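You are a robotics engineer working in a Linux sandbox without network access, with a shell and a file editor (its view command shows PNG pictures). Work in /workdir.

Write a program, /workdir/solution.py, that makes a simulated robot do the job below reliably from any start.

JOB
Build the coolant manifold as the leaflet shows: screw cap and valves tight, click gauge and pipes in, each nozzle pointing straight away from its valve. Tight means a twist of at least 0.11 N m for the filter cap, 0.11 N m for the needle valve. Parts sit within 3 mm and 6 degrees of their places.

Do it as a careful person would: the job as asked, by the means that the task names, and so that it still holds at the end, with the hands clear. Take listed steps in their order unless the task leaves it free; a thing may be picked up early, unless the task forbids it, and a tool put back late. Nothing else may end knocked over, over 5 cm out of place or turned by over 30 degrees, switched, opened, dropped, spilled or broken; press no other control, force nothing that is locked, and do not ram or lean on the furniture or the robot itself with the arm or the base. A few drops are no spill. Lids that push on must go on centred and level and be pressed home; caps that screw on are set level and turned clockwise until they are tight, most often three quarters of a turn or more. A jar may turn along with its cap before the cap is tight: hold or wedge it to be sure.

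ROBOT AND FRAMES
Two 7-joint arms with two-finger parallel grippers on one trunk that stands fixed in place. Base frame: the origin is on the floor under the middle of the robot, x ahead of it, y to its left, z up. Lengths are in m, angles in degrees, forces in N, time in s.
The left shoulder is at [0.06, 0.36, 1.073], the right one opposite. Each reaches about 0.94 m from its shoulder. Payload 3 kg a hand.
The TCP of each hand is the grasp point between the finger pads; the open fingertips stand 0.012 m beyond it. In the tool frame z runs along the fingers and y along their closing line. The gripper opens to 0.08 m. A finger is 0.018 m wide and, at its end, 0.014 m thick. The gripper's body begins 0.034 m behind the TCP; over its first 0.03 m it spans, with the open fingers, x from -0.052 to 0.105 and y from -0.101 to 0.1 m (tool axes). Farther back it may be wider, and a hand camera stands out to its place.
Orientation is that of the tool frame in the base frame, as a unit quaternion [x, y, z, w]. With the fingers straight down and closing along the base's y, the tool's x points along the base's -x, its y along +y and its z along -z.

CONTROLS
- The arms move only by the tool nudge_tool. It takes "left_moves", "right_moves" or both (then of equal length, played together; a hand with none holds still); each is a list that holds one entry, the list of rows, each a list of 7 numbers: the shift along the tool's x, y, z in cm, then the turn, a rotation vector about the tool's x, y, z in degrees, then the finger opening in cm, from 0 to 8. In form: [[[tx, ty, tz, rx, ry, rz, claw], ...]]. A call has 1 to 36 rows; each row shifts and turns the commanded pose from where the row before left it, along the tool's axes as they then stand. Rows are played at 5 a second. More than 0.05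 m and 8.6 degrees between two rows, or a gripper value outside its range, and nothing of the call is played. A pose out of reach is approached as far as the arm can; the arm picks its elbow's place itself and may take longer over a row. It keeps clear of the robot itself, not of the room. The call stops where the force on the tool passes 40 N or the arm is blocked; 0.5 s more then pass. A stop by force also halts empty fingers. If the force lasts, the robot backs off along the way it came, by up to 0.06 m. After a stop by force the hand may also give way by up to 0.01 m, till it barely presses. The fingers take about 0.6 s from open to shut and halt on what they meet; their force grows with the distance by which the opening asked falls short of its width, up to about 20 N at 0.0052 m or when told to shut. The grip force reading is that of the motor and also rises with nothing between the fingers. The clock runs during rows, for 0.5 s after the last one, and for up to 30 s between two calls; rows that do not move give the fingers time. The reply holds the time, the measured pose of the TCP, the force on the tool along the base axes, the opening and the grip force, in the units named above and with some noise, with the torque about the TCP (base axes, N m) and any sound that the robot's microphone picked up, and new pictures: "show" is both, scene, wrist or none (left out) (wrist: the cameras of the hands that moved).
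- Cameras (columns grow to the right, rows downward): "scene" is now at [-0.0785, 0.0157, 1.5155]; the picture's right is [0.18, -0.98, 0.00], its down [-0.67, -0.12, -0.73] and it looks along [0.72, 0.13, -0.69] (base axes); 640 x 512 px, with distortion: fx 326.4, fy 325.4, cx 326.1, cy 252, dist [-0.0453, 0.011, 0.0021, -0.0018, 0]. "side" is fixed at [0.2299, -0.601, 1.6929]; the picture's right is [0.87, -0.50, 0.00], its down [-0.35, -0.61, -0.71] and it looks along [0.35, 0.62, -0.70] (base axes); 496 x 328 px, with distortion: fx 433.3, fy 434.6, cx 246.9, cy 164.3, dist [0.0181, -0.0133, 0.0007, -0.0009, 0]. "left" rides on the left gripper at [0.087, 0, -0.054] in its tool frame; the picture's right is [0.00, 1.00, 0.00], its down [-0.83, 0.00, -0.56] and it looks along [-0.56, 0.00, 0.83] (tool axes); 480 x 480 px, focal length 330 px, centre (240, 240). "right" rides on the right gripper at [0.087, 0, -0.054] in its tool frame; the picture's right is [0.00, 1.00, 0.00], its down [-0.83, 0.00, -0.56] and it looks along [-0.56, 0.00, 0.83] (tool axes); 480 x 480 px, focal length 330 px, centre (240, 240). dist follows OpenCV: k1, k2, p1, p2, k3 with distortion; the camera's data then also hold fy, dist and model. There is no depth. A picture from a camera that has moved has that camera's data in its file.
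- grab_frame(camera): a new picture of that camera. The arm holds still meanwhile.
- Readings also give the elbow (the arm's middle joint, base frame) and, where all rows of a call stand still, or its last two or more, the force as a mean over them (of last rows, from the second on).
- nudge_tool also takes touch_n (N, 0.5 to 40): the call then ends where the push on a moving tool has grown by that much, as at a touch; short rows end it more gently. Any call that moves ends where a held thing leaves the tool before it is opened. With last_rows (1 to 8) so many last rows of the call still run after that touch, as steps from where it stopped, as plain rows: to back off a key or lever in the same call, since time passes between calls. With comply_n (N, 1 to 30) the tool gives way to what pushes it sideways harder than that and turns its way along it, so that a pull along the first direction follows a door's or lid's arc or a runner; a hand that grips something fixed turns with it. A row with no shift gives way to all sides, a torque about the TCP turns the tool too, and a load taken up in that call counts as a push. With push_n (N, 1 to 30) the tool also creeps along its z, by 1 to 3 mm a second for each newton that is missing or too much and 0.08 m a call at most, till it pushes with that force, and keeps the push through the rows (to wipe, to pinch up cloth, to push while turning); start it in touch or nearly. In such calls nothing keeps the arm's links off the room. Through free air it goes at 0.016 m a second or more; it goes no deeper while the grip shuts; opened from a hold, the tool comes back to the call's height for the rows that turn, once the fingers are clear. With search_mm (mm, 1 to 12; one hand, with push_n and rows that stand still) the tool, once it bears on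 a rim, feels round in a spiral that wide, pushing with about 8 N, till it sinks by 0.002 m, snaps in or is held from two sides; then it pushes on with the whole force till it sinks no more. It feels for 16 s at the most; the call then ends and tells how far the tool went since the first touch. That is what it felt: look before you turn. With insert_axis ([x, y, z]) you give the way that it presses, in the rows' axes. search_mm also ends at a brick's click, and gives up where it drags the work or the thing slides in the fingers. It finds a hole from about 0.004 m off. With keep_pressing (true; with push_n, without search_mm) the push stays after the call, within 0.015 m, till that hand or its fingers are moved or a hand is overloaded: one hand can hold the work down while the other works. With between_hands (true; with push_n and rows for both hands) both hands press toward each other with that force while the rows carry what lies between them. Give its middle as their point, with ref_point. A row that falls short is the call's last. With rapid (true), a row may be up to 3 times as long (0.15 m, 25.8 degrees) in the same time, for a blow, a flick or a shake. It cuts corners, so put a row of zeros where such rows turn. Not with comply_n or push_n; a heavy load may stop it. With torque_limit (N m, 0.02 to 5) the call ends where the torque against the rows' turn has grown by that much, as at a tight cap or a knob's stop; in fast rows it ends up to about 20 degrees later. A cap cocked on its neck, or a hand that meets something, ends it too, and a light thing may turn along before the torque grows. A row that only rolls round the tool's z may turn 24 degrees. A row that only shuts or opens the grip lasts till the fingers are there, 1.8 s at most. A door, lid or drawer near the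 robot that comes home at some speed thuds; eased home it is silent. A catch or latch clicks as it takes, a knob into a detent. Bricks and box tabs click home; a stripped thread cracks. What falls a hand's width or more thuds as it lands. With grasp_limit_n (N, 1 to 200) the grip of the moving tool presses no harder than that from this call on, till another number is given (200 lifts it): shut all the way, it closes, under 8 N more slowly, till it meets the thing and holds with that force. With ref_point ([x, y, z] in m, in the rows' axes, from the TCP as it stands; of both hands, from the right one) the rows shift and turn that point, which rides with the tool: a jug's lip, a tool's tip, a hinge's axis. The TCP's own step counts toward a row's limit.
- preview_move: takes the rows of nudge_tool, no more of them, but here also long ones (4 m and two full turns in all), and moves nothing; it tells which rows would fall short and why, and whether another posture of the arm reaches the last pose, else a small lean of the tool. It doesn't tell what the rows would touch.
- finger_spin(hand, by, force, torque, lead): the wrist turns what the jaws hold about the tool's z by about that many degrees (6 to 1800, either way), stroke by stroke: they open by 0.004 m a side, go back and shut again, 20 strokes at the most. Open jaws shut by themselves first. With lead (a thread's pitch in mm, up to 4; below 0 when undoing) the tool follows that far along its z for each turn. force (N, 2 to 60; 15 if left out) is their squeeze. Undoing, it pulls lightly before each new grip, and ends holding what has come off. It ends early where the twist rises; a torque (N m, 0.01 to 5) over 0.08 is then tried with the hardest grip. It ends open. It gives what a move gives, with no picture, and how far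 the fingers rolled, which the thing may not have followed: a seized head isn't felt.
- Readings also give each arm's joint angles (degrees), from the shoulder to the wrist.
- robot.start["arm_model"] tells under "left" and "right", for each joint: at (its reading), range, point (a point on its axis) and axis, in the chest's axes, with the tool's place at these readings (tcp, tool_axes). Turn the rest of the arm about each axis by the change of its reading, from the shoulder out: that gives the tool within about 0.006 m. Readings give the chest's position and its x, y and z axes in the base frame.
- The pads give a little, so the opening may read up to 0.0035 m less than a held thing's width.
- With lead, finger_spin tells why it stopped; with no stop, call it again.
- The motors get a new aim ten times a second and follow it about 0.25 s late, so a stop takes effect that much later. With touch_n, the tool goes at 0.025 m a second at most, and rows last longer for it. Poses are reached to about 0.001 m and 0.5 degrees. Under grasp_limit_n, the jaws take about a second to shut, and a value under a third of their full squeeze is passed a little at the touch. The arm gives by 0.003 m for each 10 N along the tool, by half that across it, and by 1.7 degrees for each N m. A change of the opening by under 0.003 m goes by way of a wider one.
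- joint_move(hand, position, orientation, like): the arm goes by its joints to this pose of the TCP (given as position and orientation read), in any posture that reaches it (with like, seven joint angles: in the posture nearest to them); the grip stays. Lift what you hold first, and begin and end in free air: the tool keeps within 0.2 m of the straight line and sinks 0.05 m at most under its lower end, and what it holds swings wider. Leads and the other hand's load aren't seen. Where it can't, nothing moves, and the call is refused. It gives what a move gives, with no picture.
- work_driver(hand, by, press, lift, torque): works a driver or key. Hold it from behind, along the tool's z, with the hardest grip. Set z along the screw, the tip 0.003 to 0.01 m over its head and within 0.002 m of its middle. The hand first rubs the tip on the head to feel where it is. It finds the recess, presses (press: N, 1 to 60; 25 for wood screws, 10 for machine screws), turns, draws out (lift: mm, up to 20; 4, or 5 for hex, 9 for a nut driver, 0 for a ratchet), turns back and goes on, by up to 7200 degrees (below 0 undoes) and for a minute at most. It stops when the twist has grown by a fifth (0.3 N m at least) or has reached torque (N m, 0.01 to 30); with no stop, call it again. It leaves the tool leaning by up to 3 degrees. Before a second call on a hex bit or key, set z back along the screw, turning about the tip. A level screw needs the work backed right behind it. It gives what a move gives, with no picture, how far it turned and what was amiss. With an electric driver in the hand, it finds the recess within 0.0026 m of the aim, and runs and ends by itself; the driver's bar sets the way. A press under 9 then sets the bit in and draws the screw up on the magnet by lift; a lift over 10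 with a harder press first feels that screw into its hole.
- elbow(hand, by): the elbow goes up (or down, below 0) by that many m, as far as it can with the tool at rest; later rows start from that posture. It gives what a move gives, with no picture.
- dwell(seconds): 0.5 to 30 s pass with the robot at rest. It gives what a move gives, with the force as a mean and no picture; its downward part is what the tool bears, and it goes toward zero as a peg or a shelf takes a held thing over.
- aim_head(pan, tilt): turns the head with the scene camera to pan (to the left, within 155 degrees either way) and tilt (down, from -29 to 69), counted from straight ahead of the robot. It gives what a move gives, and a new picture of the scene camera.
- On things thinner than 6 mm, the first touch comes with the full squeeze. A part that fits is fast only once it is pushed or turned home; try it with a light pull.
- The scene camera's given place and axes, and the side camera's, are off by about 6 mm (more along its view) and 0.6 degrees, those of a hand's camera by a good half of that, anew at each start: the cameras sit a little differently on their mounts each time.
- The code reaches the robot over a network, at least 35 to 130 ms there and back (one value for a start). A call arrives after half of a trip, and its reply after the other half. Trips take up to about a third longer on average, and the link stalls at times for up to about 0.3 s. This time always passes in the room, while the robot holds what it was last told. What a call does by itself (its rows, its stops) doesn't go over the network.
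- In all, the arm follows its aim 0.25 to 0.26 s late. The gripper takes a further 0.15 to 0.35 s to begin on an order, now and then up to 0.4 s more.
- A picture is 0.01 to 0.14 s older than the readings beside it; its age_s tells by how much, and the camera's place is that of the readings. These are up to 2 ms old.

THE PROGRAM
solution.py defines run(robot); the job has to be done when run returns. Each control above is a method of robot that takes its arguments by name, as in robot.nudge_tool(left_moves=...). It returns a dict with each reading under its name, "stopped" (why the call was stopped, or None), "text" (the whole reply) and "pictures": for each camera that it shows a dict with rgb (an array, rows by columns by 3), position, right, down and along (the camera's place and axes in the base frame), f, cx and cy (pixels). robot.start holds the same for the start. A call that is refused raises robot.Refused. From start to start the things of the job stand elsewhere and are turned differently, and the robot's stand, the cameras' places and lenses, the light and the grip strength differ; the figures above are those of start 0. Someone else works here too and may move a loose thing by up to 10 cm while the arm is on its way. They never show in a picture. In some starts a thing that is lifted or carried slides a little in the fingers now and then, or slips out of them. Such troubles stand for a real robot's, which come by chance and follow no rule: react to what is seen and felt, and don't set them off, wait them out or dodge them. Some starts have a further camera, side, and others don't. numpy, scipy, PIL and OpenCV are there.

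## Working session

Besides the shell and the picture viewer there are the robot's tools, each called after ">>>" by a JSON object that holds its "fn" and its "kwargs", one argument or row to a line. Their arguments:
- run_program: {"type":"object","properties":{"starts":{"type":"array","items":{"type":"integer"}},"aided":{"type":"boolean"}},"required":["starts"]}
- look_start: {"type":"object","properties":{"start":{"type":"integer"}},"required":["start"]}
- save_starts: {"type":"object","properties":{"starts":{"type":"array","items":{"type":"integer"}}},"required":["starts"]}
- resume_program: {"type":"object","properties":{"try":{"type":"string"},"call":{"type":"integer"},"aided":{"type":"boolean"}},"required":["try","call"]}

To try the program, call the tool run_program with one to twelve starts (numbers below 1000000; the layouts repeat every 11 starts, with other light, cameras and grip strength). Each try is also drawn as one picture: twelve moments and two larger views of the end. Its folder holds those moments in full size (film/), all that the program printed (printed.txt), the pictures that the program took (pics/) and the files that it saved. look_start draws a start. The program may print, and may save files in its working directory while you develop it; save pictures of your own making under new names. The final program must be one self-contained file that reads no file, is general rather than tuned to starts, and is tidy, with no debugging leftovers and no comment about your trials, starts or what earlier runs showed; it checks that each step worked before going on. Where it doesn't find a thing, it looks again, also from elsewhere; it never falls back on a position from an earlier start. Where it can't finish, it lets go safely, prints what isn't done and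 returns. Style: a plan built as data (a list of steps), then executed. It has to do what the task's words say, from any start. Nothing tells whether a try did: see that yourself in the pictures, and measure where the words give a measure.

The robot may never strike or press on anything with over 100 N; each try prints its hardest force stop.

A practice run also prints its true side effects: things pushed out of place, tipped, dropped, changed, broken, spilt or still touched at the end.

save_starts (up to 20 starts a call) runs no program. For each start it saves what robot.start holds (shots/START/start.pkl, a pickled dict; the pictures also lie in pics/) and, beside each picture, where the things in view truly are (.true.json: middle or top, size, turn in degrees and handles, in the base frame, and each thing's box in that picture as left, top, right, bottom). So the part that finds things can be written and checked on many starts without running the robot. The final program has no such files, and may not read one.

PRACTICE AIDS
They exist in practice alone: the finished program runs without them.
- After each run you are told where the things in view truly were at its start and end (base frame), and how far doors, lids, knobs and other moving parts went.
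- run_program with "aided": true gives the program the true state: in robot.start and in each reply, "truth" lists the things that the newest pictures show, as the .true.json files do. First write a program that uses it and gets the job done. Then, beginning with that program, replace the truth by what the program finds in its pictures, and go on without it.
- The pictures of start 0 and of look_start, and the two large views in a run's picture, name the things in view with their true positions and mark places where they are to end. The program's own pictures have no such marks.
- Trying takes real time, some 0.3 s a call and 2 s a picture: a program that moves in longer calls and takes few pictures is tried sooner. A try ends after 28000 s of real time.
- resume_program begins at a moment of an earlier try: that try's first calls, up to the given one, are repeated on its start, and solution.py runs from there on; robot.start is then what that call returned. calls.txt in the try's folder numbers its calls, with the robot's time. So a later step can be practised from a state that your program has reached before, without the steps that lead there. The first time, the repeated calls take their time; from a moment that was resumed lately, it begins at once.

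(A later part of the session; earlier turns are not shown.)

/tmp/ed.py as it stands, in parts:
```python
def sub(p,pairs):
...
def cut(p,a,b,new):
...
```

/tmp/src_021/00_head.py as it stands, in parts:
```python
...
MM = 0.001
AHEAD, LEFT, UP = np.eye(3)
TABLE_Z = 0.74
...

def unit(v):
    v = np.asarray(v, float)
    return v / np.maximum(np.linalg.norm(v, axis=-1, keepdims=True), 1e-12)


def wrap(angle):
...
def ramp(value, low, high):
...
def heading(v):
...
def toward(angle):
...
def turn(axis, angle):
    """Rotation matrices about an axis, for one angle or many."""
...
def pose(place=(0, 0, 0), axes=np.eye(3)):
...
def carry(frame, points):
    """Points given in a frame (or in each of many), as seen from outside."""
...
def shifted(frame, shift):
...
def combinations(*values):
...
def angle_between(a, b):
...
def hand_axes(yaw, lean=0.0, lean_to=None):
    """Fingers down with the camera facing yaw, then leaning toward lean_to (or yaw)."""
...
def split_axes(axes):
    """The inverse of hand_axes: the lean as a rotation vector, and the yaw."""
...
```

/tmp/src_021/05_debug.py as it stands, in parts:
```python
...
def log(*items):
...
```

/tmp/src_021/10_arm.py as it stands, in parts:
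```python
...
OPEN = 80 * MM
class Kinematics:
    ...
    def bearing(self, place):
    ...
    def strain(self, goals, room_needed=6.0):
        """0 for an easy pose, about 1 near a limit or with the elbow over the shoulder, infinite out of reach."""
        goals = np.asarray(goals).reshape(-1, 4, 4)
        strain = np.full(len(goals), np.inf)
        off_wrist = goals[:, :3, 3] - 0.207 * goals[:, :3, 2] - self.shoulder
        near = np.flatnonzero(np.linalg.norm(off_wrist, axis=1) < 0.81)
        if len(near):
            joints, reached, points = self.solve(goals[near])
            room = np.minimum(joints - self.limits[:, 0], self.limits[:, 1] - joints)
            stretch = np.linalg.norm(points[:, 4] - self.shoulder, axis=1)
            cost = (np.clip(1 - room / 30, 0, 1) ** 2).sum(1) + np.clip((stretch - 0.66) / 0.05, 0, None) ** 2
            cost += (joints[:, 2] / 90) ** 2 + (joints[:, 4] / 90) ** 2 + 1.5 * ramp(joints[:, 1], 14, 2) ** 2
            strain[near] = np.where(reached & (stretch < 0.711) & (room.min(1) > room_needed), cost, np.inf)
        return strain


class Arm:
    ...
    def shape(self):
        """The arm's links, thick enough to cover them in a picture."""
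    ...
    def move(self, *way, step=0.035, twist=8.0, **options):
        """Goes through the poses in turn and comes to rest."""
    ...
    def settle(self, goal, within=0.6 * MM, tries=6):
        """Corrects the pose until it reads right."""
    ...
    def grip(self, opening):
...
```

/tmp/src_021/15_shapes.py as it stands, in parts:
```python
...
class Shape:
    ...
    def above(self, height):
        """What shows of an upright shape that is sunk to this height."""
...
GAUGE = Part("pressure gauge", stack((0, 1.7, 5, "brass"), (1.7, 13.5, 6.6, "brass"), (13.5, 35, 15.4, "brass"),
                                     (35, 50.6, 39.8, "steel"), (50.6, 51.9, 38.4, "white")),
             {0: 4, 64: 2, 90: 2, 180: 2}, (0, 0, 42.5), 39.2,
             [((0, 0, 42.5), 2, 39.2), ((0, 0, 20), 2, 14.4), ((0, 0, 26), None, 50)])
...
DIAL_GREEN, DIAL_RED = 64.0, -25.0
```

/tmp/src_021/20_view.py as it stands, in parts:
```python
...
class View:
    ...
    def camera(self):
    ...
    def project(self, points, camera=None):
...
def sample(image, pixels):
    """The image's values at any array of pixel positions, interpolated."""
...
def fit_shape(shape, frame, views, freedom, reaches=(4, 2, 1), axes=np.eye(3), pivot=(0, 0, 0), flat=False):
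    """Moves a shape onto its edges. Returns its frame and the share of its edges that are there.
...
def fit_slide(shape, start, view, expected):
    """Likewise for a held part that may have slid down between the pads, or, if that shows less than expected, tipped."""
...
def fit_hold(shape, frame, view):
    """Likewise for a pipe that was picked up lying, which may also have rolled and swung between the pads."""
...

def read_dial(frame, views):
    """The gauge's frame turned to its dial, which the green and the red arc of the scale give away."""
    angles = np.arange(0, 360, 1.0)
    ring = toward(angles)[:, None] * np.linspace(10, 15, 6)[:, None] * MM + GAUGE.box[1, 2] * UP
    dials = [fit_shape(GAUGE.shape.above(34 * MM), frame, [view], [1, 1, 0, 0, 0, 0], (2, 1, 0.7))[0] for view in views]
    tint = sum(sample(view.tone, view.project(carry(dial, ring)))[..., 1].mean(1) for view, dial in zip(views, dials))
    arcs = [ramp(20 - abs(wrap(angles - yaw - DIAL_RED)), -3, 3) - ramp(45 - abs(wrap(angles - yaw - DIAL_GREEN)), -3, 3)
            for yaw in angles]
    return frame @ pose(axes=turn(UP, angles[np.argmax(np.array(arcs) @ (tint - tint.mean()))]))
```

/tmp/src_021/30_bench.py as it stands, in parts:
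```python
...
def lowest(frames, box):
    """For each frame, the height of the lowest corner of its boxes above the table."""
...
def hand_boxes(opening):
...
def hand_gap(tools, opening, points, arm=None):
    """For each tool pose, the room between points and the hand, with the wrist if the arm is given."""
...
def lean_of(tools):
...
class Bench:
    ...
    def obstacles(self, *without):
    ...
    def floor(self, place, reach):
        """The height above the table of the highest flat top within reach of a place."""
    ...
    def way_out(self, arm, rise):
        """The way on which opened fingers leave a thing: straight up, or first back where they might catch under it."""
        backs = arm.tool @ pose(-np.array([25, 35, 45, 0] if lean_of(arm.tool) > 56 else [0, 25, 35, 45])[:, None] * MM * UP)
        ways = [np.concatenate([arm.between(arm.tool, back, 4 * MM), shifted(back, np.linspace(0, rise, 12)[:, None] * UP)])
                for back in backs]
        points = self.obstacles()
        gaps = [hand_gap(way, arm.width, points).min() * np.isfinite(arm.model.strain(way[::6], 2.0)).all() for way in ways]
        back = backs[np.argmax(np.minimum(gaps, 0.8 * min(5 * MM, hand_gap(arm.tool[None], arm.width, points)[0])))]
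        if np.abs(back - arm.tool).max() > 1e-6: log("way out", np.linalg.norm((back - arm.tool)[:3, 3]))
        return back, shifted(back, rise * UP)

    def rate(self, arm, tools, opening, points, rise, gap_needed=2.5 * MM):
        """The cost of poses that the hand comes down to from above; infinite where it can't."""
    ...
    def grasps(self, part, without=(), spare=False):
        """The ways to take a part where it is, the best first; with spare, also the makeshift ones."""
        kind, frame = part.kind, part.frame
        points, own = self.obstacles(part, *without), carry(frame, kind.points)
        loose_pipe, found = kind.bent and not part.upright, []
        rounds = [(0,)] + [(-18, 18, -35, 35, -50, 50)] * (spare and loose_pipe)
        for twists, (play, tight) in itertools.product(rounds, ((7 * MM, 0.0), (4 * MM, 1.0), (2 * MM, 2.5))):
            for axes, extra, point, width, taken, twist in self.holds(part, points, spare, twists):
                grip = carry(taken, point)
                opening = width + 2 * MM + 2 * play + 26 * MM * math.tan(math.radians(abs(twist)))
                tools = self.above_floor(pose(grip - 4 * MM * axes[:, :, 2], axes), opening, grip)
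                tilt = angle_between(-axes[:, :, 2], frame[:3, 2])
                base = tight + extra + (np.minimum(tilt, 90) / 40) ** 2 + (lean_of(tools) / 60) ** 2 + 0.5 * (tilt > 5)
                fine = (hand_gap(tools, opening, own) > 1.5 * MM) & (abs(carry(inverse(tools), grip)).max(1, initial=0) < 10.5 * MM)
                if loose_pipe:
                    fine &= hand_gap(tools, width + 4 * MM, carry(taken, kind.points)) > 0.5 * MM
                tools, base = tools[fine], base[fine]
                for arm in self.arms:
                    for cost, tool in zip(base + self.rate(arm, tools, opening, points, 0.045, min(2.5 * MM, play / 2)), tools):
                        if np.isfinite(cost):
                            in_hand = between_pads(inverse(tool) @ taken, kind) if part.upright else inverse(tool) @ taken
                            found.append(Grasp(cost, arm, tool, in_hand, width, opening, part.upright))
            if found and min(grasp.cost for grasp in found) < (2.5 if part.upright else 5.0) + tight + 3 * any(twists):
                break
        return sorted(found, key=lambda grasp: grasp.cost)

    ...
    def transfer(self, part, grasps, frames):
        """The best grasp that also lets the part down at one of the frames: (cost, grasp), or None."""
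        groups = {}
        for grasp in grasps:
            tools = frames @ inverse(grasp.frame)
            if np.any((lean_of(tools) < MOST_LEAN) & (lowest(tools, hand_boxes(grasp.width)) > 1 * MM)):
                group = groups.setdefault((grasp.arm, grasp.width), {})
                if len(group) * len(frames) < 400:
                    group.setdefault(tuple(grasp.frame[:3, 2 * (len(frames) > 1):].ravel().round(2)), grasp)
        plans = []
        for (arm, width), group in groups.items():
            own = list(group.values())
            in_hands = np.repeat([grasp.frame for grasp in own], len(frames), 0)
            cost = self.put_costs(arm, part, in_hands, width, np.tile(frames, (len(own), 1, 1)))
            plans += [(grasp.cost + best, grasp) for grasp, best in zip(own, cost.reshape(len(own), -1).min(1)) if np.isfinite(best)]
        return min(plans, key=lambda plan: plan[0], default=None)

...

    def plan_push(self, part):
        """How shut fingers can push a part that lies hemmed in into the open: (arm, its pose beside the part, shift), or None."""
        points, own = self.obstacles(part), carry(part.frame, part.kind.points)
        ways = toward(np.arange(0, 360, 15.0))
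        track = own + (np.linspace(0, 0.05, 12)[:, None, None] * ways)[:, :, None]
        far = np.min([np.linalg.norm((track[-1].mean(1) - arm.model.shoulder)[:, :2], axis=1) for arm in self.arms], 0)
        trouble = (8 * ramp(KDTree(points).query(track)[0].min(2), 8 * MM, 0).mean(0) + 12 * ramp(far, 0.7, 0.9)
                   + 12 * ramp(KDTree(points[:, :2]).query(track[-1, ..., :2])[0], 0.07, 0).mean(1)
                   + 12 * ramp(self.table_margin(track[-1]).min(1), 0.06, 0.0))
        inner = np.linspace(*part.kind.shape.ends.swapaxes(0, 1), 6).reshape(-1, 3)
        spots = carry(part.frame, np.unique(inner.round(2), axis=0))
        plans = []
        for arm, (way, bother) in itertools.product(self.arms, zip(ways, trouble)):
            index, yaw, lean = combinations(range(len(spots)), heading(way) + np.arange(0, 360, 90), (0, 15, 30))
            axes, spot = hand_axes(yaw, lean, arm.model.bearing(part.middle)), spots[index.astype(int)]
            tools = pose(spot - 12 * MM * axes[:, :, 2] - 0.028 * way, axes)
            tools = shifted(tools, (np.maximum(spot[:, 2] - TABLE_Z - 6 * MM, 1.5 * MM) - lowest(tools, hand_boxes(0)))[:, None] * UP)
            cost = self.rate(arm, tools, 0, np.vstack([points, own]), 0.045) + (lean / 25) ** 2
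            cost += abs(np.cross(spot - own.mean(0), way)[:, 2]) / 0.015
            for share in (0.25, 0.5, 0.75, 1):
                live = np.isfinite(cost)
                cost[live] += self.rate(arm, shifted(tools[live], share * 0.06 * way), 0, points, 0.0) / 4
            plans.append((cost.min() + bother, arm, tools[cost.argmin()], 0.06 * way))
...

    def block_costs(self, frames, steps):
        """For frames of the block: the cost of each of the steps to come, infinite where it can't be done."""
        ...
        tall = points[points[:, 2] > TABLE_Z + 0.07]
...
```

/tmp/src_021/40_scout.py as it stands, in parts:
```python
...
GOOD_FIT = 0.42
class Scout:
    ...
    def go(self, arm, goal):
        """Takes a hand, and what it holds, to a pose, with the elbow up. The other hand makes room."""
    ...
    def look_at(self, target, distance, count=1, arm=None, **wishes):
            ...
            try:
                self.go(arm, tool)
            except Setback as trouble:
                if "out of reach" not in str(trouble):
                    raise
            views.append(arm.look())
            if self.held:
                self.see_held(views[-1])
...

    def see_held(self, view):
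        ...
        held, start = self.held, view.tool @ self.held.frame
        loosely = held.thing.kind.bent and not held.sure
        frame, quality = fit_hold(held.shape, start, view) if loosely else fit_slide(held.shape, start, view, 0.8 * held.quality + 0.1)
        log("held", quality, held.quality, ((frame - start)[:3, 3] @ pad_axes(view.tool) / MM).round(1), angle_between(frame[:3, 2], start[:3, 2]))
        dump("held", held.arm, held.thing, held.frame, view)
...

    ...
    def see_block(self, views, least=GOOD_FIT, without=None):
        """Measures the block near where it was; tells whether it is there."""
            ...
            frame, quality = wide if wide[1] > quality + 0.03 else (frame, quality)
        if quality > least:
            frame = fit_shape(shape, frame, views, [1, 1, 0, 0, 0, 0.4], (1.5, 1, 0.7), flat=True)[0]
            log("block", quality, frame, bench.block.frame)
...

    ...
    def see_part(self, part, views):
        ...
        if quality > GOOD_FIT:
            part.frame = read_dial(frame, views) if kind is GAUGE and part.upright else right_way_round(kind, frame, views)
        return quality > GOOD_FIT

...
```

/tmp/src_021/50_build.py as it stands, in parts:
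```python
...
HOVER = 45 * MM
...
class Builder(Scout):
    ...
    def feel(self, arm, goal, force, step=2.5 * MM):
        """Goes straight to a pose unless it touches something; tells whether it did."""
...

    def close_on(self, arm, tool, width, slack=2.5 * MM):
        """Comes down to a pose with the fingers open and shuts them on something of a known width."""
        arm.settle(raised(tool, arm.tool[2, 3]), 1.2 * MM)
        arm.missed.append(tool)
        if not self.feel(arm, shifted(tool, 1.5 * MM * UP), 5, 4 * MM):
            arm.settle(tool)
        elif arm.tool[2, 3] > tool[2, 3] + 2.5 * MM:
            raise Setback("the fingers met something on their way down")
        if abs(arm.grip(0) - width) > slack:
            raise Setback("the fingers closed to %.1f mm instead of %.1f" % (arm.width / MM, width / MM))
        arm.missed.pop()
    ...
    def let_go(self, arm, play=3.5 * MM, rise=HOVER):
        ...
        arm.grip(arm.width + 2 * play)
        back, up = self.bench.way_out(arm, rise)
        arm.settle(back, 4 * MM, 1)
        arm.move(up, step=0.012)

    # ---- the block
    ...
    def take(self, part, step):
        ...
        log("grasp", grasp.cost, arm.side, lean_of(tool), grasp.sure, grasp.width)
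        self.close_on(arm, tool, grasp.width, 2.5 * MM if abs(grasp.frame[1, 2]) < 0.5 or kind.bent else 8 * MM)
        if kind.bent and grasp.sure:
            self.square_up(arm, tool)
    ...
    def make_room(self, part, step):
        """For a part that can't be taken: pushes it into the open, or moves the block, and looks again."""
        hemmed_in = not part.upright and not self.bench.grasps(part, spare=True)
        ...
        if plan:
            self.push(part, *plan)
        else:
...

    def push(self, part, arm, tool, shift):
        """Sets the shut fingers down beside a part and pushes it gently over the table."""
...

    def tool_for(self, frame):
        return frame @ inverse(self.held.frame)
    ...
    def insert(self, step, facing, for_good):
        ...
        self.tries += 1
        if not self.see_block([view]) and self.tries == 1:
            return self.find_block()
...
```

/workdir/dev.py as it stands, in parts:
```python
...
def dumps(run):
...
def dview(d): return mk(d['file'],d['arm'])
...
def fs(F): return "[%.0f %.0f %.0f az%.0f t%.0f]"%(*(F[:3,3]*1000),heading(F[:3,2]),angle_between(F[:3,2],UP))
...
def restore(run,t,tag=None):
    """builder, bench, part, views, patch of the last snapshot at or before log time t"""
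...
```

```bash
cd /workdir && awk '$1>=974 && $1<=1066' runs/021_start90/log.txt | grep "go left\|held\|block" | cut -c1-100; cat > t7.py <<'E'
from dev import *
run='021_start90'; ims=[]
for d in dumps('runs/'+run):
    if d['kind'].startswith('press'):
        v=dview(d); F=d['frame'] if d['tag']=='check' else v.tool@d['frame']; R=read_dial(F,[v])
        print(d['tag'],v.name,int(heading(F[:3,0])),int(heading(R[:3,0])),'hand',int(split_axes(v.tool)[1]))
        c=v.project(carry(F,.052*UP)); r=1.3*.02*330/np.linalg.norm(v.camera[:3,3]-carry(F,.052*UP)); px=180
        im=cv2.warpAffine(np.ascontiguousarray(v.rgb[:,:,::-1]),np.array([[-2*r/px,0,c[0]+r],[0,-2*r/px,c[1]+r]]),(px,px),flags=cv2.INTER_CUBIC|cv2.WARP_INVERSE_MAP); ims.append(im)
cv2.imwrite('/tmp/a.png',np.hstack(ims))
E
python t7.py
```

```text
 983 go left [718.9 119.6 842.5 y168.1 t179.8] [812, 842, 842, 842, 859, 874] 12
 990 held 0.795 0.741 [0.0, -0.0, -0.0] 0
 991 block 0.673 [679.9 111.5 740.0 y-168.0 t0.0] [680.1 111.2 740.0 y-168.0 t0.0]
1005 go left [677.4 125.9 907.5 y-169.5 t168.0] [907] 1
1008 block 0.664 [680.1 111.4 740.0 y-168.0 t0.0] [679.9 111.5 740.0 y-168.0 t0.0]
1010 go left [712.4 118.4 895.7 y-170.0 t180.0] [895] 1
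1014 go left [719.1 119.9 850.2 y41.0 t180.0] [850] 1
1030 go left [719.4 119.8 842.3 y-3.9 t180.0] [874, 874, 874, 874, 872, 842] 11
1038 held 0.727 0.763 [0.0, 0.1, -0.0] 8.54e-07
1039 block 0.513 [680.1 111.1 740.0 y-168.0 t0.0] [680.1 111.4 740.0 y-168.0 t0.0]
closed 263_left -126 -126 hand -14
held 266_left -123 -123 hand -12
check 276_left -123 -124 hand 10
closed 284_left -122 -122 hand -138
held 289_left -168 145 hand 175
check 309_left -167 -122 hand -65
```

View /tmp/a.png

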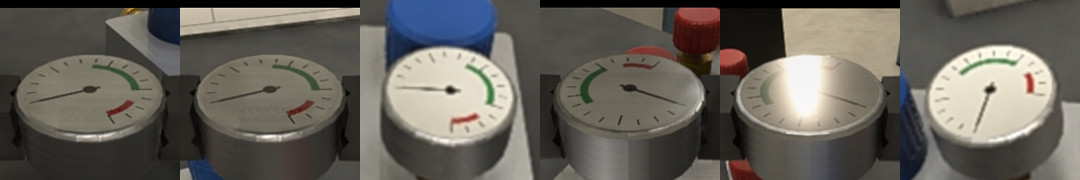

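```bash
cd /workdir && cat > t7.py <<'E'
from dev import *
import os
out=[]
for run in sorted(os.listdir('runs')):
    if run[:3] not in('019','020','021'): continue
    for d in dumps('runs/'+run):
        if d['kind'].startswith('press'):
            v=dview(d); F=d['frame'] if d['tag']=='check' else v.tool@d['frame']
            if angle_between(F[:3,2],UP)>12: continue
            angles=np.arange(0,360,1.0); ring=toward(angles)[:,None]*np.linspace(10,15,6)[:,None]*MM+GAUGE.box[1,2]*UP
            dial=fit_shape(GAUGE.shape.above(34*MM),F,[v],[1,1,0,0,0,0],(2,1,.7))[0]
            tint=sample(v.tone,v.project(carry(dial,ring)))[...,1].mean(1)
            arcs=np.array([ramp(20-abs(wrap(angles-yaw-DIAL_RED)),-3,3)-ramp(45-abs(wrap(angles-yaw-DIAL_GREEN)),-3,3) for yaw in angles])
            s=arcs@(tint-tint.mean()); k=s.argmax()
            out.append((round(np.corrcoef(arcs[k],tint)[0,1],2),round(s[k]/130,3),int(wrap(k)),run[2]+run[-2:],d['tag'][:2]))
out.sort(); print(len(out),[tuple(map(lambda x:x.item() if hasattr(x,'item') else x,o)) for o in out[:10]]); print(np.percentile([o[0] for o in out],[10,50,90]),np.percentile([o[1] for o in out],[1,10,50,90]))
print([ (float(o[0]),o[2],o[3],o[4]) for o in out if abs(o[2])>5])
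E
python t7.py; python ev.py 021_start92 "Done: screw the first" 6; awk '$1<1514' runs/021_start92/log.txt | grep "valve" | cut -c1-100 | head -12; cat runs/021_start92/printed.txt | head -3
```

```text
139 [(0.37, 0.028, 25, '076', 'he'), (0.54, 0.035, -56, '187', 'he'), (0.58, 0.019, -46, '190', 'he'), (0.65, 0.015, 20, '973', 'he'), (0.7, 0.018, 21, '973', 'he'), (0.7, 0.019, 21, '973', 'he'), (0.71, 0.018, 31, '973', 'he'), (0.73, 0.164, 26, '191', 'ch'), (0.75, 0.03, 25, '973', 'he'), (0.76, 0.023, 27, '973', 'he')]
[0.848 0.96  0.98 ] [0.018  0.0534 0.136  0.1836]
[(0.37, 25, '076', 'he'), (0.54, -56, '187', 'he'), (0.58, -46, '190', 'he'), (0.65, 20, '973', 'he'), (0.7, 21, '973', 'he'), (0.7, 21, '973', 'he'), (0.71, 31, '973', 'he'), (0.73, 26, '191', 'ch'), (0.75, 25, '973', 'he'), (0.76, 27, '973', 'he'), (0.76, 24, '973', 'he'), (0.93, 9, '192', 'he'), (0.94, -79, '080', 'he'), (0.95, -78, '969', 'ch'), (0.95, 45, '190', 'ch'), (0.95, -75, '969', 'he'), (0.95, -75, '969', 'he'), (0.95, -75, '969', 'he'), (0.95, -75, '969', 'he'), (0.95, -75, '969', 'he'), (0.95, -77, '191', 'he'), (0.96, -64, '973', 'ch'), (0.96, 148, '191', 'he'), (0.98, -79, '080', 'ch'), (0.99, 147, '191', 'ch')]
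Done: screw first valve in | 745:drag left [885 98 769 y-118 t150] [-0.03, -0.05, 0.0] | valve 0.56 [867 48 747 y133 t82] | 780:!there was no way to take valve | 797:drag left [854 23 762 y74 t150] [0.01, 0.05, 0.0] | valve 0.60 [877 78 747 y108 t82]
 148 needle valve 0.618 [774.5 143.9 740.0 y0.0 t0.0] None
 148 needle valve 0.592 [849.2 316.0 740.0 y0.0 t0.0] None
 148 needle valve 0.533 [790.0 277.8 740.0 y0.0 t0.0] None
 498 needle valve 0.667 [774.1 141.8 740.0 y0.0 t0.0] [774.5 143.9 740.0 y0.0 t0.0]
 503 needle valve 0.669 [773.2 142.5 740.0 y0.0 t0.0] [774.1 141.8 740.0 y0.0 t0.0]
 547 needle valve 0.583 [731.9 104.3 747.2 y-102.9 t82.0] None
 563 needle valve 0.563 [732.3 105.3 747.1 y-101.6 t82.4] [731.9 104.3 747.2 y-102.9 t82.0]
 567 needle valve 0.554 [732.0 104.7 746.1 y-103.1 t80.8] [732.3 105.3 747.1 y-101.6 t82.4]
 603 needle valve 0.554 [913.0 55.0 748.3 y-115.5 t82.0] None
 614 needle valve 0.688 [788.6 275.9 740.0 y0.0 t0.0] [790.0 277.8 740.0 y0.0 t0.0]
 618 needle valve 0.738 [788.7 276.1 740.0 y0.0 t0.0] [788.6 275.9 740.0 y0.0 t0.0]
 739 Done: screw the first valve in
FAILED screw the third valve in
```

```bash
cd /workdir && for s in 85 89 93; do echo "== $s"; python ev.py 021_start$s "DROPPED" 34 "FAILED|Done"; done
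```

```text
== 85
1115:DROP short 8 36 [700 -103 797 y0 t9] | short 0.56 [708 -92 749 y100 t93] | 1199:grasp 6.54 right 16 w0.00 | set down [585 -403 750 y89 t92] | short 0.57 [584 -405 749 y90 t93] | 1309:grasp 2.53 right 48 w0.00 | 1365:!right arm stopped: held thing left tool; commanded pose is n | 1674:!short is not to be found | 1944:!short is not to be found | 2196:!short is not to be found | 2402:!short is not to be found | 2627:!short is not to be found | 2861:!short is not to be found | 3078:!short is not to be found | 3298:!short is not to be found | FAILED: click short pipe in
== 89
1224:DROP short 5 26 [817 -20 802 y-13 t2] | short 0.61 [872 -73 773 y-52 t88] | short 0.60 [872 -72 773 y-52 t88] | 1369:!there was no way to take short | short 0.60 [872 -72 774 y-53 t89] | 1488:!there was no way to take short | 1548:grasp 15 right 55 w0.00 | 1557:!fingers closed to 0.1 mm instead of 7.2 | short 0.03 [867 -93 771 y-44 t88] lost | short 0.59 [1077 -168 752 y91 t99] | short 0.57 [1077 -168 752 y90 t98] | 1805:!there was no way to take short | short 0.56 [1077 -168 751 y90 t97] | 1938:!there was no way to take short | short 0.58 [1077 -168 752 y90 t98] | 2073:!there was no way to take short | short 0.57 [1077 -168 752 y90 t98] | 2201:!there was no way to take short | short 0.58 [1077 -168 752 y90 t98] | 2309:!there was no way to take short | short 0.58 [1076 -168 751 y90 t97] | 2400:!there was no way to take short | FAILED: click short pipe in
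== 93
1027:DROP short 10 32 [369 -657 848 y-3 t3] | short 0.54 [359 -656 742 y-61 t62] | 1129:grasp 8.3 right 9.6 w0.00 | set down [458 -882 751 y165 t94] | short 0.56 [463 -884 749 y169 t93] | 1247:!right arm stopped: out of reach | 1250:!right arm stopped: out of reach | 1253:!right arm stopped: out of reach | 1256:!right arm stopped: out of reach | 1259:!right arm stopped: out of reach | 1262:!right arm stopped: out of reach | 1265:!right arm stopped: out of reach | 1267:!right arm stopped: out of reach | 1270:!right arm stopped: out of reach | FAILED: click short pipe in
```

```bash
cd /workdir && echo == 93; awk '$1>=1225 && $1<=1254' runs/021_start93/log.txt | cut -c1-230; echo == 85; awk '$1>=1309 && $1<=1372' runs/021_start85/log.txt | grep -v joints | cut -c1-130; echo == 89;  awk '$1>=1548 && $1<=1640' runs/021_start89/log.txt | grep -v "joints\|lock 0" | cut -c1-150 | head -16
```

```text
== 93
1228 go joints -51 31 -9 100 6 48 -82 | -59 31 0 100 0 48 -78
1230 go right [450.9 -943.9 901.8 y-56.2 t180.0] [901] 1
1232 go joints -64 38 10 90 -8 53 -176 | -56 37 0 90 0 53 -180
1236 short nozzle pipe 0.629 [462.8 -885.0 751.7 y170.9 t96.8] [463.1 -884.4 749.3 y169.4 t93.0]
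1238 go right [455.8 -933.6 807.0 y-106.1 t147.1] None None
1242 REACH [-62.0, 64.0, 7.0, 33.0, 6.0, 113.0, -133.0] [-60.0, 63.0, 2.0, 34.0, 10.0, 112.0, -134.0] , approached as far as the arm can: row 14 (row 14: the arm is stretched; short by 0.008 m and 2.0 degrees) right joints allow a
1242 ELBOW [-62.0, 64.0, 7.0, 33.0, 6.0, 113.0, -133.0] None 1.1e+03
1243 go right [455.8 -933.6 807.0 y-106.1 t147.1] None None
1247 REACH [-61.0, 65.0, 8.0, 29.0, 5.0, 115.0, -133.0] [-60.0, 66.0, 2.0, 28.0, 10.0, 115.0, -134.0] , approached as far as the arm can: row 11 (row 11: the arm is stretched; short by 0.01 m and 2.0 degrees) right joints allow a 
1247 SETBACK the right arm stopped: out of reach
1250 REACH [-62.0, 65.0, 8.0, 27.0, 5.0, 116.0, -133.0] [-60.0, 65.0, 2.0, 27.0, 10.0, 116.0, -134.0] , approached as far as the arm can: row 2 (row 2: the arm is stretched; short by 0.01 m and 0.0 degrees) right joints allow a tu
1250 SETBACK the right arm stopped: out of reach
1253 REACH [-62.0, 66.0, 9.0, 25.0, 4.0, 118.0, -132.0] [-60.0, 64.0, 2.0, 29.0, 10.0, 116.0, -134.0] , approached as far as the arm can: row 1 (row 1: the arm is stretched; short by 0.005 m and 0.0 degrees) right joints allow a t
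1253 SETBACK the right arm stopped: out of reach
== 85
1309 short nozzle pipe 0.646 [585.1 -405.5 751.9 y89.8 t96.5] [585.3 -405.6 751.6 y90.3 t96.0]
1309 grasp 2.53 right 48.6 False 0.0072
1316 feel None [0.1, 0.6, 0.2]
1323 closed 0.685 0.0066 28.3 [-0.1, -0.6, 3.2] 0.109
1328 go right [631.4 -8.3 845.1 y-33.6 t130.3] [783, 802, 877, 912, 904, 909, 872] 32
1341 elbow [1.0, 62.0, 32.0, 67.0, 12.0, 84.0, -126.0] 1.18e+03
1343 ELBOW [5.0, 61.0, 25.0, 67.0, 18.0, 85.0, -129.0] None 1.18e+03
1346 held 0.655 0.685 [5.0, 0.2, -1.9] 0.641
1346 noblock 0.395
1349 go right [709.2 78.2 990.7 y6.1 t168.0] [847, 877, 891, 900, 945, 990] 17
1359 held 0.672 0.685 [-1.1, 0.4, 0.9] 0.399
1359 block 0.682 [672.5 82.9 740.0 y-108.8 t0.0] [671.6 83.9 740.0 y-108.8 t0.0]
1360 go right [634.3 -11.7 847.6 y-37.0 t131.0] [989, 944, 899, 893, 878, 858] 17
1365 SETBACK the right arm stopped: stopped in row 13 (right hand): the held thing left the tool; the commanded pose is now the me
1369 go right [609.8 42.3 949.2 y121.8 t180.0] [990, 990, 949] 3
== 89
1548 short nozzle pipe 0.651 [872.5 -73.1 774.2 y-52.4 t89.0] [872.5 -73.0 774.2 y-53.5 t89.1]
1548 grasp 15.9 right 55 False 0.0072
1552 feel None [0.2, 0.0, 0.2]
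1557 SETBACK the fingers closed to 0.1 mm instead of 7.2
1562 go right [695.2 88.6 983.1 y-8.9 t155.0] [983] 1
1565 elbow [10.0, 40.0, 31.0, 88.0, -30.0, 34.0, -122.0] 1.3e+03
1565 ELBOW [16.0, 38.0, 23.0, 89.0, -21.0, 32.0, -127.0] None 1.3e+03
1578 go right [823.1 -87.1 886.7 y-177.4 t155.0] [886] 1
1589 go right [862.6 -115.9 899.7 y-70.9 t155.0] [899] 1
1599 short nozzle pipe 0.0328 [867.1 -93.3 771.9 y-44.2 t88.0] [872.5 -73.1 774.2 y-52.4 t89.0]
1602 go right [821.3 -41.7 931.5 y109.1 t155.0] [931] 1
1608 elbow [42.0, 52.0, -26.0, 73.0, 29.0, 35.0, 80.0] 1.33e+03
1608 ELBOW [37.0, 51.0, -19.0, 74.0, 20.0, 34.0, 84.0] None 1.33e+03
1610 go right [828.9 -93.9 934.3 y-160.9 t168.0] [934] 1
1614 go right [866.1 -133.8 937.2 y-57.3 t155.0] [937] 1
1629 go right [788.6 -52.4 999.2 y138.5 t168.0] [999] 1
```

```bash
cd /workdir && cat > t8.py <<'E'
import glob,re,collections
R=collections.defaultdict(list); nb=[]
for f in sorted(glob.glob('runs/01[89]*/log.txt')+glob.glob('runs/02*/log.txt')):
    L=[l.split() for l in open(f)]; name=f[7]+f.split('/')[1][-2:]
    for i,l in enumerate(L):
        if l[1]=='noblock' and L[i-1][1]=='held':
            nxt=next((m for m in L[i+1:] if m[1]=='block'),None)
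            nums=[float(x.strip('[]')) for x in (nxt[3],nxt[4],nxt[8],nxt[9])]
            nb.append('%.2f/%.0f'%(float(l[2]),((nums[0]-nums[2])**2+(nums[1]-nums[3])**2)**.5))
        if l[1]=='grasp' and l[5]=='False' and float(l[6])<.013:
            o='?'
            for m in L[i+1:]:
                s=' '.join(m)
                if 'closed to' in s: o='0';break
                if 'met something on their' in s: o='m';break
                if 'left the tool' in s: o='S';break
                if m[1] in('in','set','grasp'): o='.' 
                if m[1] in('in','grasp','check') or (o=='.' and 'pipe' in s): break
            R[int(float(l[4])//10*10)].append(o if o=='.' else o+name)
for k in sorted(R): print(k,len(R[k]),[x for x in R[k] if x!='.'])
print(nb)
E
python t8.py; grep -n "40 N" runs/021_start89/log.txt | cut -c1-120;  grep -B6 -m1 "40 N" runs/021_start89/log.txt | cut -c1-140; grep -h "PUSH" runs/021*/log.txt | cut -c1-70; grep -A6 "PUSHTEST" runs/021*/log.txt | grep drag | cut -c10-120
```

```text
110: 356 press stopped in row 10 (left hand): the force on the tool passed its limit at 40 N (the readings are from afte
113: 357 SETBACK the left arm stopped: stopped in row 1 (left hand): the force on the tool passed its limit at 40 N (the
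 314 go joints 16 46 1 98 -2 6 1 | 17 46 0 98 1 6 -1
 317 held 0.704 0.543 [3.5, -0.1, -1.8] 19.2
 318 block 0.718 [699.4 159.1 740.0 y162.2 t0.0] [699.1 159.0 740.0 y162.3 t0.0]
 322 feel None [0.4, -0.4, -0.4]
 334 feel stopped in row 8 (le [0.6, -1.0, 0.5]
 334 down 52.8
 356 press stopped in row 10 (left hand): the force on the tool passed its limit at 40 N (the readings are from after the stop); the command
1717 PUSHTEST [721.6 53.3 749.0 y140.7 t93.0]
1799 PUSHED [682.5 88.4 749.2 y136.7 t92.8]
2533 PUSHTEST [752.7 2.0 750.5 y105.0 t93.0]
2619 PUSHED [732.2 -36.0 749.4 y105.5 t93.8]
1519 PUSHTEST [794.1 -128.9 770.9 y-28.2 t89.9]
1593 PUSHED [777.7 -118.3 771.3 y-43.9 t90.2]
start87/log.txt-1717 drag left [795.1 104.3 757.3 y134.2 t165.0] [-0.0424, 0.0424, 0.0]
start89/log.txt-2533 drag left [802.4 37.9 758.4 y-119.8 t165.0] [-0.03, -0.052, 0.0]
start90/log.txt-1519 drag right [819.2 -129.9 781.3 y-89.4 t165.0] [-0.06, 0.0, 0.0]Traceback (most recent call last):
  File "/workdir/t8.py", line 8, in <module>
    nums=[float(x.strip('[]')) for x in (nxt[3],nxt[4],nxt[8],nxt[9])]
                                         ~~~^^^
TypeError: 'NoneType' object is not subscriptable
```

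```bash
cd /workdir && sed -i "s/            nums=\[float/            if not nxt: continue\n            nums=[float/" t8.py && python t8.py; awk '$1>=296 && $1<=420' runs/021_start89/log.txt | grep -v "joints\| block 0" | cut -c1-125 | head -24;  cat > t7.py <<'E'
from dev import *
run='021_start89'; ims=[]
for d in dumps('runs/'+run):
    if d['kind'].startswith('filter') and len(ims)<4:
        v=dview(d); F=d['frame'] if d['tag']=='check' else v.tool@d['frame']; print(d['tag'],v.name)
        ims.append(cv2.resize(v.rgb[::-1,::-1,::-1][0:300,90:390],(270,270)))
cv2.imwrite('/tmp/a.png',np.hstack(ims))
E
python t7.py
```

```text
0 16 ['0861']
10 39 ['S857', '0857', 'S857', 'S858', '0082', '0082']
20 36 ['0854', 'S857', 'S078', 'S081', 'S081', 'S081', 'm082', '0082', 'S186', 'S192']
30 43 ['0854', '0854', '0854', 'm858', 'm858', 'S861', 'S077', '0081', '0082', '0082', 'S192']
40 28 ['S853', '0854', 'S861', 'm082', 'm082', 'S185', 'S191']
50 18 ['0853', 'S853', 'S853', '0854', '0855', '0855', '0855', 'm858', '0081', '0081', '0082', '0189', '0189', '0193']
['0.41/0', '0.41/0', '0.40/0', '0.39/1', '0.40/2', '0.38/0', '0.42/0', '0.41/0', '0.05/16', '0.42/0', '0.35/1', '0.38/1', '0.40/1', '0.37/2', '0.38/0', '0.39/0', '0.37/0', '0.40/0', '0.41/0', '0.41/0']
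 296 feel None [0.7, -0.8, 0.4]
 300 closed 0.543 0.0386 40.9 [-0.1, 0.3, 0.3] 0.168
 303 go left [782.6 132.0 839.6 y162.3 t149.6] [781, 781, 781, 782, 782, 786, 824, 839] 31
 317 held 0.704 0.543 [3.5, -0.1, -1.8] 19.2
 322 feel None [0.4, -0.4, -0.4]
 334 feel stopped in row 8 (le [0.6, -1.0, 0.5]
 334 down 52.8
 356 press stopped in row 10 (left hand): the force on the tool passed its limit at 40 N (the readings are from after the sto
 356 searched 50.8 : [0.0011, 0.0014, -0.0005] ch
 356 in 50.8 
 357 SETBACK the left arm stopped: stopped in row 1 (left hand): the force on the tool passed its limit at 40 N (the readings
 360 go left [690.1 124.4 990.7 y-166.9 t168.0] [838, 849, 857, 885, 930, 975] 18
 371 held 0.556 0.543 [-0.1, 0.0, 0.1] 0
 371 go left [782.3 144.8 838.3 y87.3 t130.3] [988, 943, 898, 853, 853, 851, 840] 21
 379 elbow [-15.0, 60.0, 32.0, 77.0, 29.0, 52.0, -109.0] 237
 381 ELBOW [-10.0, 58.0, 25.0, 76.0, 36.0, 54.0, -112.0] None 238
 383 held 0.685 0.543 [-0.0, 0.0, -0.2] 0
 385 feel None [0.8, 0.9, -0.2]
 394 feel stopped in row 18 (l [0.1, -1.0, 1.3]
 394 down 39.8
closed 098_left
held 102_left
held 116_left
held 120_left
```

View /tmp/a.png

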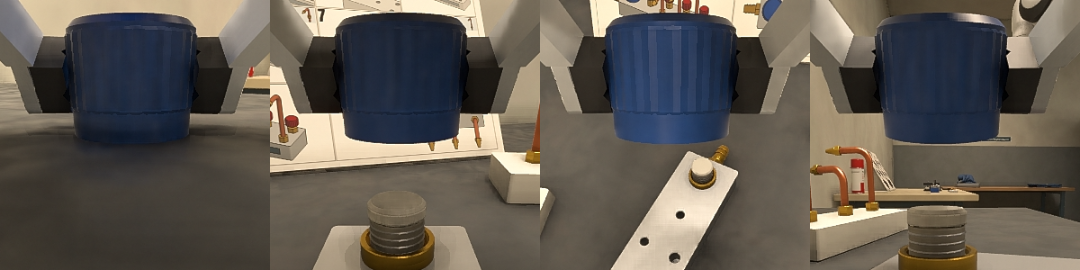

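```bash
cd /workdir && cat > t7.py <<'E'
from dev import *
import os
sol.log=lambda *a:None
ims=[]
for run in sorted(os.listdir('runs')):
    if run[:3] not in('016','018','019','020','021'): continue
    L=[l for l in open(f'runs/{run}/log.txt') if l.split()[1]=='held']
    hits=[i for i,l in enumerate(L) if float(l.split()[-1])>7 and float(l.split()[2])>.42]
    if not hits: continue
    D=dumps('runs/'+run); H=[i for i,d in enumerate(D) if d['tag']=='held']
    for i in hits:
        d=D[H[i]]; c=[x for x in D[:H[i]] if x['tag']=='closed'][-1]
        loose='pipe' in d['kind'] and abs((c['tool']@c['frame'])[2,2])<.9
        if loose: continue
        print(run[1:3]+'_'+run[-2:],d['kind'][:9],' '.join(L[i].split()[2:]))
        g=lambda d:cv2.resize(cv2.imread(d['file'])[::-1,::-1][0:300,90:390],(130,130))
        ims.append(np.vstack([g(c),g(d)]))
cv2.imwrite('/tmp/a.png',np.hstack(ims[:10]))
E
python t7.py
```

```text
18_58 short noz 0.588 0.666 [-11.9, -0.5, 6.1] 13.3
18_58 middle no 0.454 0.545 [48.3, -0.1, -14.2] 33.1
19_64 filter ca 0.643 0.483 [-5.8, 0.3, -21.4] 13.8
20_77 filter ca 0.878 0.835 [0.4, -0.1, -1.5] 13.2
20_77 middle no 0.742 0.747 [-9.6, 0.3, 4.9] 7.87
21_88 middle no 0.712 0.766 [-18.6, 0.4, 8.9] 12.9
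21_89 filter ca 0.704 0.543 [3.5, -0.1, -1.8] 19.2
```

View /tmp/a.png

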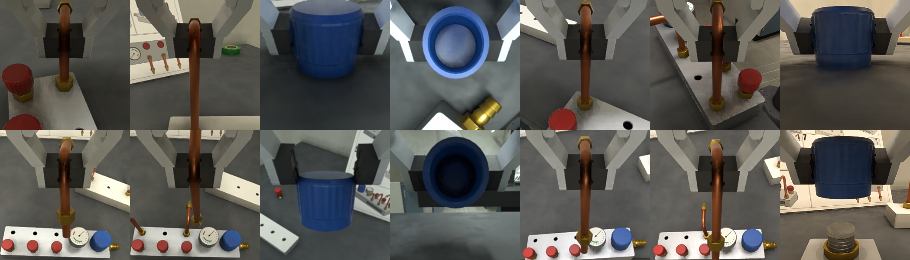

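```bash
cd /workdir && cat > /tmp/e5.py <<'E'
exec(open('/tmp/ed.py').read())
cut('20_view.py','def read_dial(',None,'''def read_dial(frame, views, least=0.82):
    """The gauge's frame turned to its dial, which the scale's green and red arcs give away unless there is glare on them."""
    angles = np.arange(0, 360, 1.0)
    ring = toward(angles)[:, None] * np.linspace(10, 15, 6)[:, None] * MM + GAUGE.box[1, 2] * UP
    dials = [fit_shape(GAUGE.shape.above(34 * MM), frame, [view], [1, 1, 0, 0, 0, 0], (2, 1, 0.7))[0] for view in views]
    tint = sum(sample(view.tone, view.project(carry(dial, ring)))[..., 1].mean(1) for view, dial in zip(views, dials))
    spokes = angles - angles[:, None]
    arcs = ramp(20 - abs(wrap(spokes - DIAL_RED)), -3, 3) - ramp(45 - abs(wrap(spokes - DIAL_GREEN)), -3, 3)
    likeness = unit(arcs - arcs.mean()) @ unit(tint - tint.mean())
    return frame @ pose(axes=turn(UP, angles[likeness.argmax()] * (likeness.max() > least)))


''')
sub('40_scout.py',[('read_dial(frame, views) if kind is GAUGE','read_dial(frame, views, 0.5) if kind is GAUGE'),
('''        loosely = held.thing.kind.bent and not held.sure
        frame, quality = fit_hold(held.shape, start, view) if loosely else fit_slide(held.shape, start, view, 0.8 * held.quality + 0.1)
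''','''        bent = held.thing.kind.bent
        loosely, expected = bent and not held.sure, (0.8 * held.quality + 0.1) * bent
        frame, quality = fit_hold(held.shape, start, view) if loosely else fit_slide(held.shape, start, view, expected)
'''),
('''        if quality > least:
            frame = fit_shape(shape, frame, views, [1, 1''','''        if quality > max(least, GOOD_FIT):
            frame = fit_shape(shape, frame, views, [1, 1''')])
sub('10_arm.py',[('''            cost = (np.clip(1 - room / 30, 0, 1) ** 2).sum(1) + np.clip((stretch - 0.66) / 0.05, 0, None) ** 2
''','''            cost = (ramp(room, 30, 0) ** 2).sum(1) + ramp(stretch, 0.66, 0.71) ** 2 + 3 * ramp(stretch, 0.695, 0.711) ** 2
''')])
sub('30_bench.py',[('''                    fine &= hand_gap(tools, width + 4 * MM, carry(taken, kind.points)) > 0.5 * MM
''','''                    fine &= hand_gap(tools, width + 4 * MM, carry(taken, kind.points)) > 0.5 * MM
                    base += 4 * ramp(lean_of(tools), 40, 65)
''')])
cut('30_bench.py','    def plan_push(','        points, own = self.obstacles(part), carry(part.frame, part.kind.points)\n        ways','''    def plan_shove(self, part):
        """How to get a part that lies hemmed in or far out into the open: (arm, its pose, opening, shift), or None.

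        The fingers go round the part any old way, or else push it from behind.
        """
''')
cut('30_bench.py','        plans = []\n        for arm, (way, bother)','    def block_costs(','''        plans, wide = [], min(OPEN, part.kind.width + 0.04)
        for arm, (way, bother), opening in itertools.product(self.arms, zip(ways, trouble), (wide, 0.0)):
            index, yaw, lean = combinations(range(len(spots)), heading(way) + np.arange(0, 360, 90), (0, 15, 30, 42))
            axes, spot = hand_axes(yaw, lean, arm.model.bearing(part.middle)), spots[index.astype(int)]
            tools = pose(spot - 12 * MM * axes[:, :, 2] - (0.0 if opening else 0.028) * way, axes)
            level = np.maximum(spot[:, 2] - TABLE_Z - 6 * MM, 1.5 * MM) if part.kind.bent else 1.5 * MM + self.floor(part.middle, 0.0)
            tools = shifted(tools, (level - lowest(tools, hand_boxes(opening)))[:, None] * UP)
            off_middle = spot - own.mean(0) if opening else np.cross(spot - own.mean(0), way) * UP
            cost = np.linalg.norm(off_middle, axis=1) / 0.015 + (lean / 30) ** 2 + 3 * (not opening)
            cost[abs(axes[:, 2, 1]) * opening > 5 * MM] = np.inf
            for share, things in ((0, np.vstack([points, own])), (0.25, points), (0.5, points), (0.75, points), (1, points)):
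                live = np.isfinite(cost)
                there = shifted(tools[live], share * 0.06 * way)
                cost[live] += self.rate(arm, there, opening, things, 0.0) / 4 if share else self.rate(arm, there, opening, things, 0.045)
            plans.append((cost.min() + bother, arm, tools[cost.argmin()], opening, 0.06 * way))
        plan = min(plans, key=lambda plan: plan[0], default=[np.inf])
        return plan[1:] if np.isfinite(plan[0]) else None

''')
cut('50_build.py','    def push(','    def tool_for(','''    def shove(self, part, arm, tool, opening, shift):
        """Sets the fingers down round or behind a part and slides it gently over the table."""
        log("drag", arm.side, tool, opening, shift)
        arm.opening = opening
        self.go(arm, shifted(tool, HOVER * UP))
        arm.settle(shifted(tool, HOVER * UP), 1.2 * MM)
        arm.missed.append(tool)
        if not self.feel(arm, shifted(tool, 1.5 * MM * UP), 3, 4 * MM):
            arm.settle(tool)
            arm.grip(0)
            self.feel(arm, shifted(tool, shift), 4, 4 * MM)
            part.frame = shifted(part.frame, arm.tool[:3, 3] - tool[:3, 3] - (0.0 if opening else 0.014) * unit(shift))
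        self.let_go(arm, 6 * MM if opening else 0.0)

''')
sub('50_build.py',[('plan_push','plan_shove'),('self.push(','self.shove('),('pushes it into','shoves it into'),
('''        back, up = self.bench.way_out(arm, rise)
        arm.settle(back, 4 * MM, 1)
        arm.move(up, step=0.012)
''','''        for goal in self.bench.way_out(arm, rise):
            with falling_short():
                arm.move(goal, step=0.012)
'''),
('''if not self.see_block([view]) and self.tries == 1:''','''if not self.see_block([view], 0.28) and self.tries == 1:'''),
('''    def close_on(self, arm, tool, width, slack=2.5 * MM):
        """Comes down to a pose with the fingers open and shuts them on something of a known width."""
''','''    def close_on(self, arm, tool, width, slack=2.5 * MM, thin=False):
        """Comes down to a pose with the fingers open and shuts them on something of a known width.

        For a thin thing that lies flat, the fingertips go on down until they graze what it lies on.
        """
'''),
('''            arm.settle(tool)
        elif arm.tool[2, 3] > tool''','''            arm.settle(tool)
            if thin:
                self.feel(arm, shifted(tool, -3.5 * MM * UP), 2, 0.7 * MM)
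                log("graze", (arm.tool - tool)[2, 3] / MM)
        elif arm.tool[2, 3] > tool'''),
('''        self.close_on(arm, tool, grasp.width, 2.5 * MM if abs(grasp.frame[1, 2]) < 0.5 or kind.bent else 8 * MM)
''','''        slack = 2.5 * MM if abs(grasp.frame[1, 2]) < 0.5 or kind.bent else 8 * MM
        self.close_on(arm, tool, grasp.width, slack, kind.bent and not grasp.sure)
''')])
sub('30_bench.py',[('''        return back, shifted(back, rise * UP)
''','''        return [back] * (not np.allclose(back, arm.tool)) + [shifted(back, rise * UP)]
''')])
sub('00_head.py',[('''def unit(v):''','''@contextlib.contextmanager
def falling_short():
    """For moves at which it does no harm if the arm doesn't quite get there."""
    try:
        yield
    except Setback as trouble:
        if "out of reach" not in str(trouble):
            raise


def unit(v):''')])
sub('40_scout.py',[('''            try:
                self.go(arm, tool)
            except Setback as trouble:
                if "out of reach" not in str(trouble):
                    raise
''','''            with falling_short():
                self.go(arm, tool)
''')])
E
python /tmp/e5.py && sh build.sh && sed -n 18,50p src/00_head.py && cat > t7.py <<'E'
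from dev import *
ims=[]
for run,t in(('021_start92',745),('021_start92',797),('020_start80',2250),('021_start89',1340)):
    B,b,p,V,patch=restore(run,t,'take')
    for a in B.arms: a.missed=[]
    t0=time.time(); plan=b.plan_shove(p); print(run,fs(p.frame),len(b.grasps(p,spare=True)),plan and (plan[0].side,fs(plan[1]),plan[2],plan[3].round(3)),time.time()-t0)
D=[d for d in dumps('runs/021_start90') if d['kind'].startswith('press')]
for d in D:
    v=dview(d); F=d['frame'] if d['tag']=='check' else v.tool@d['frame']; print(int(heading(F[:3,0])),int(heading(read_dial(F,[v])[:3,0])),end='; ')
E
python t7.py
```

```text
AHEAD, LEFT, UP = np.eye(3)
TABLE_Z = 0.74
TABLE_SIZE = (0.70, 1.20)


class Setback(Exception):
    """A step did not work; the robot can look again and try once more."""


# ---------------------------------------------------------------- geometry

@contextlib.contextmanager
def falling_short():
    """For moves at which it does no harm if the arm doesn't quite get there."""
    try:
        yield
    except Setback as trouble:
        if "out of reach" not in str(trouble):
            raise


def unit(v):
    v = np.asarray(v, float)
    return v / np.maximum(np.linalg.norm(v, axis=-1, keepdims=True), 1e-12)


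def wrap(angle):
    return (angle + 180.0) % 360.0 - 180.0


def ramp(value, low, high):
    return np.clip((value - low) / (high - low), 0.0, 1.0)

021_start92 [913 55 748 az154 t82] 0 ('left', '[872 74 759 az-20 t150]', 0.0601, array([-0.058,  0.016,  0.   ])) 10.295976638793945
021_start92 [867 49 747 az44 t82] 0 ('left', '[876 64 759 az-20 t150]', 0.0601, array([-0.058,  0.016,  0.   ])) 10.34755825996399
020_start80 [867 68 750 az-66 t93] 0 None 14.656290292739868
021_start89 [872 -73 774 az36 t89] 0 ('right', '[837 -76 809 az19 t138]', 0.0, array([0.06, 0.  , 0.  ])) 17.624876976013184
-126 -126; -123 -123; -123 -124; -122 -122; -168 -168; -167 -122; 
```

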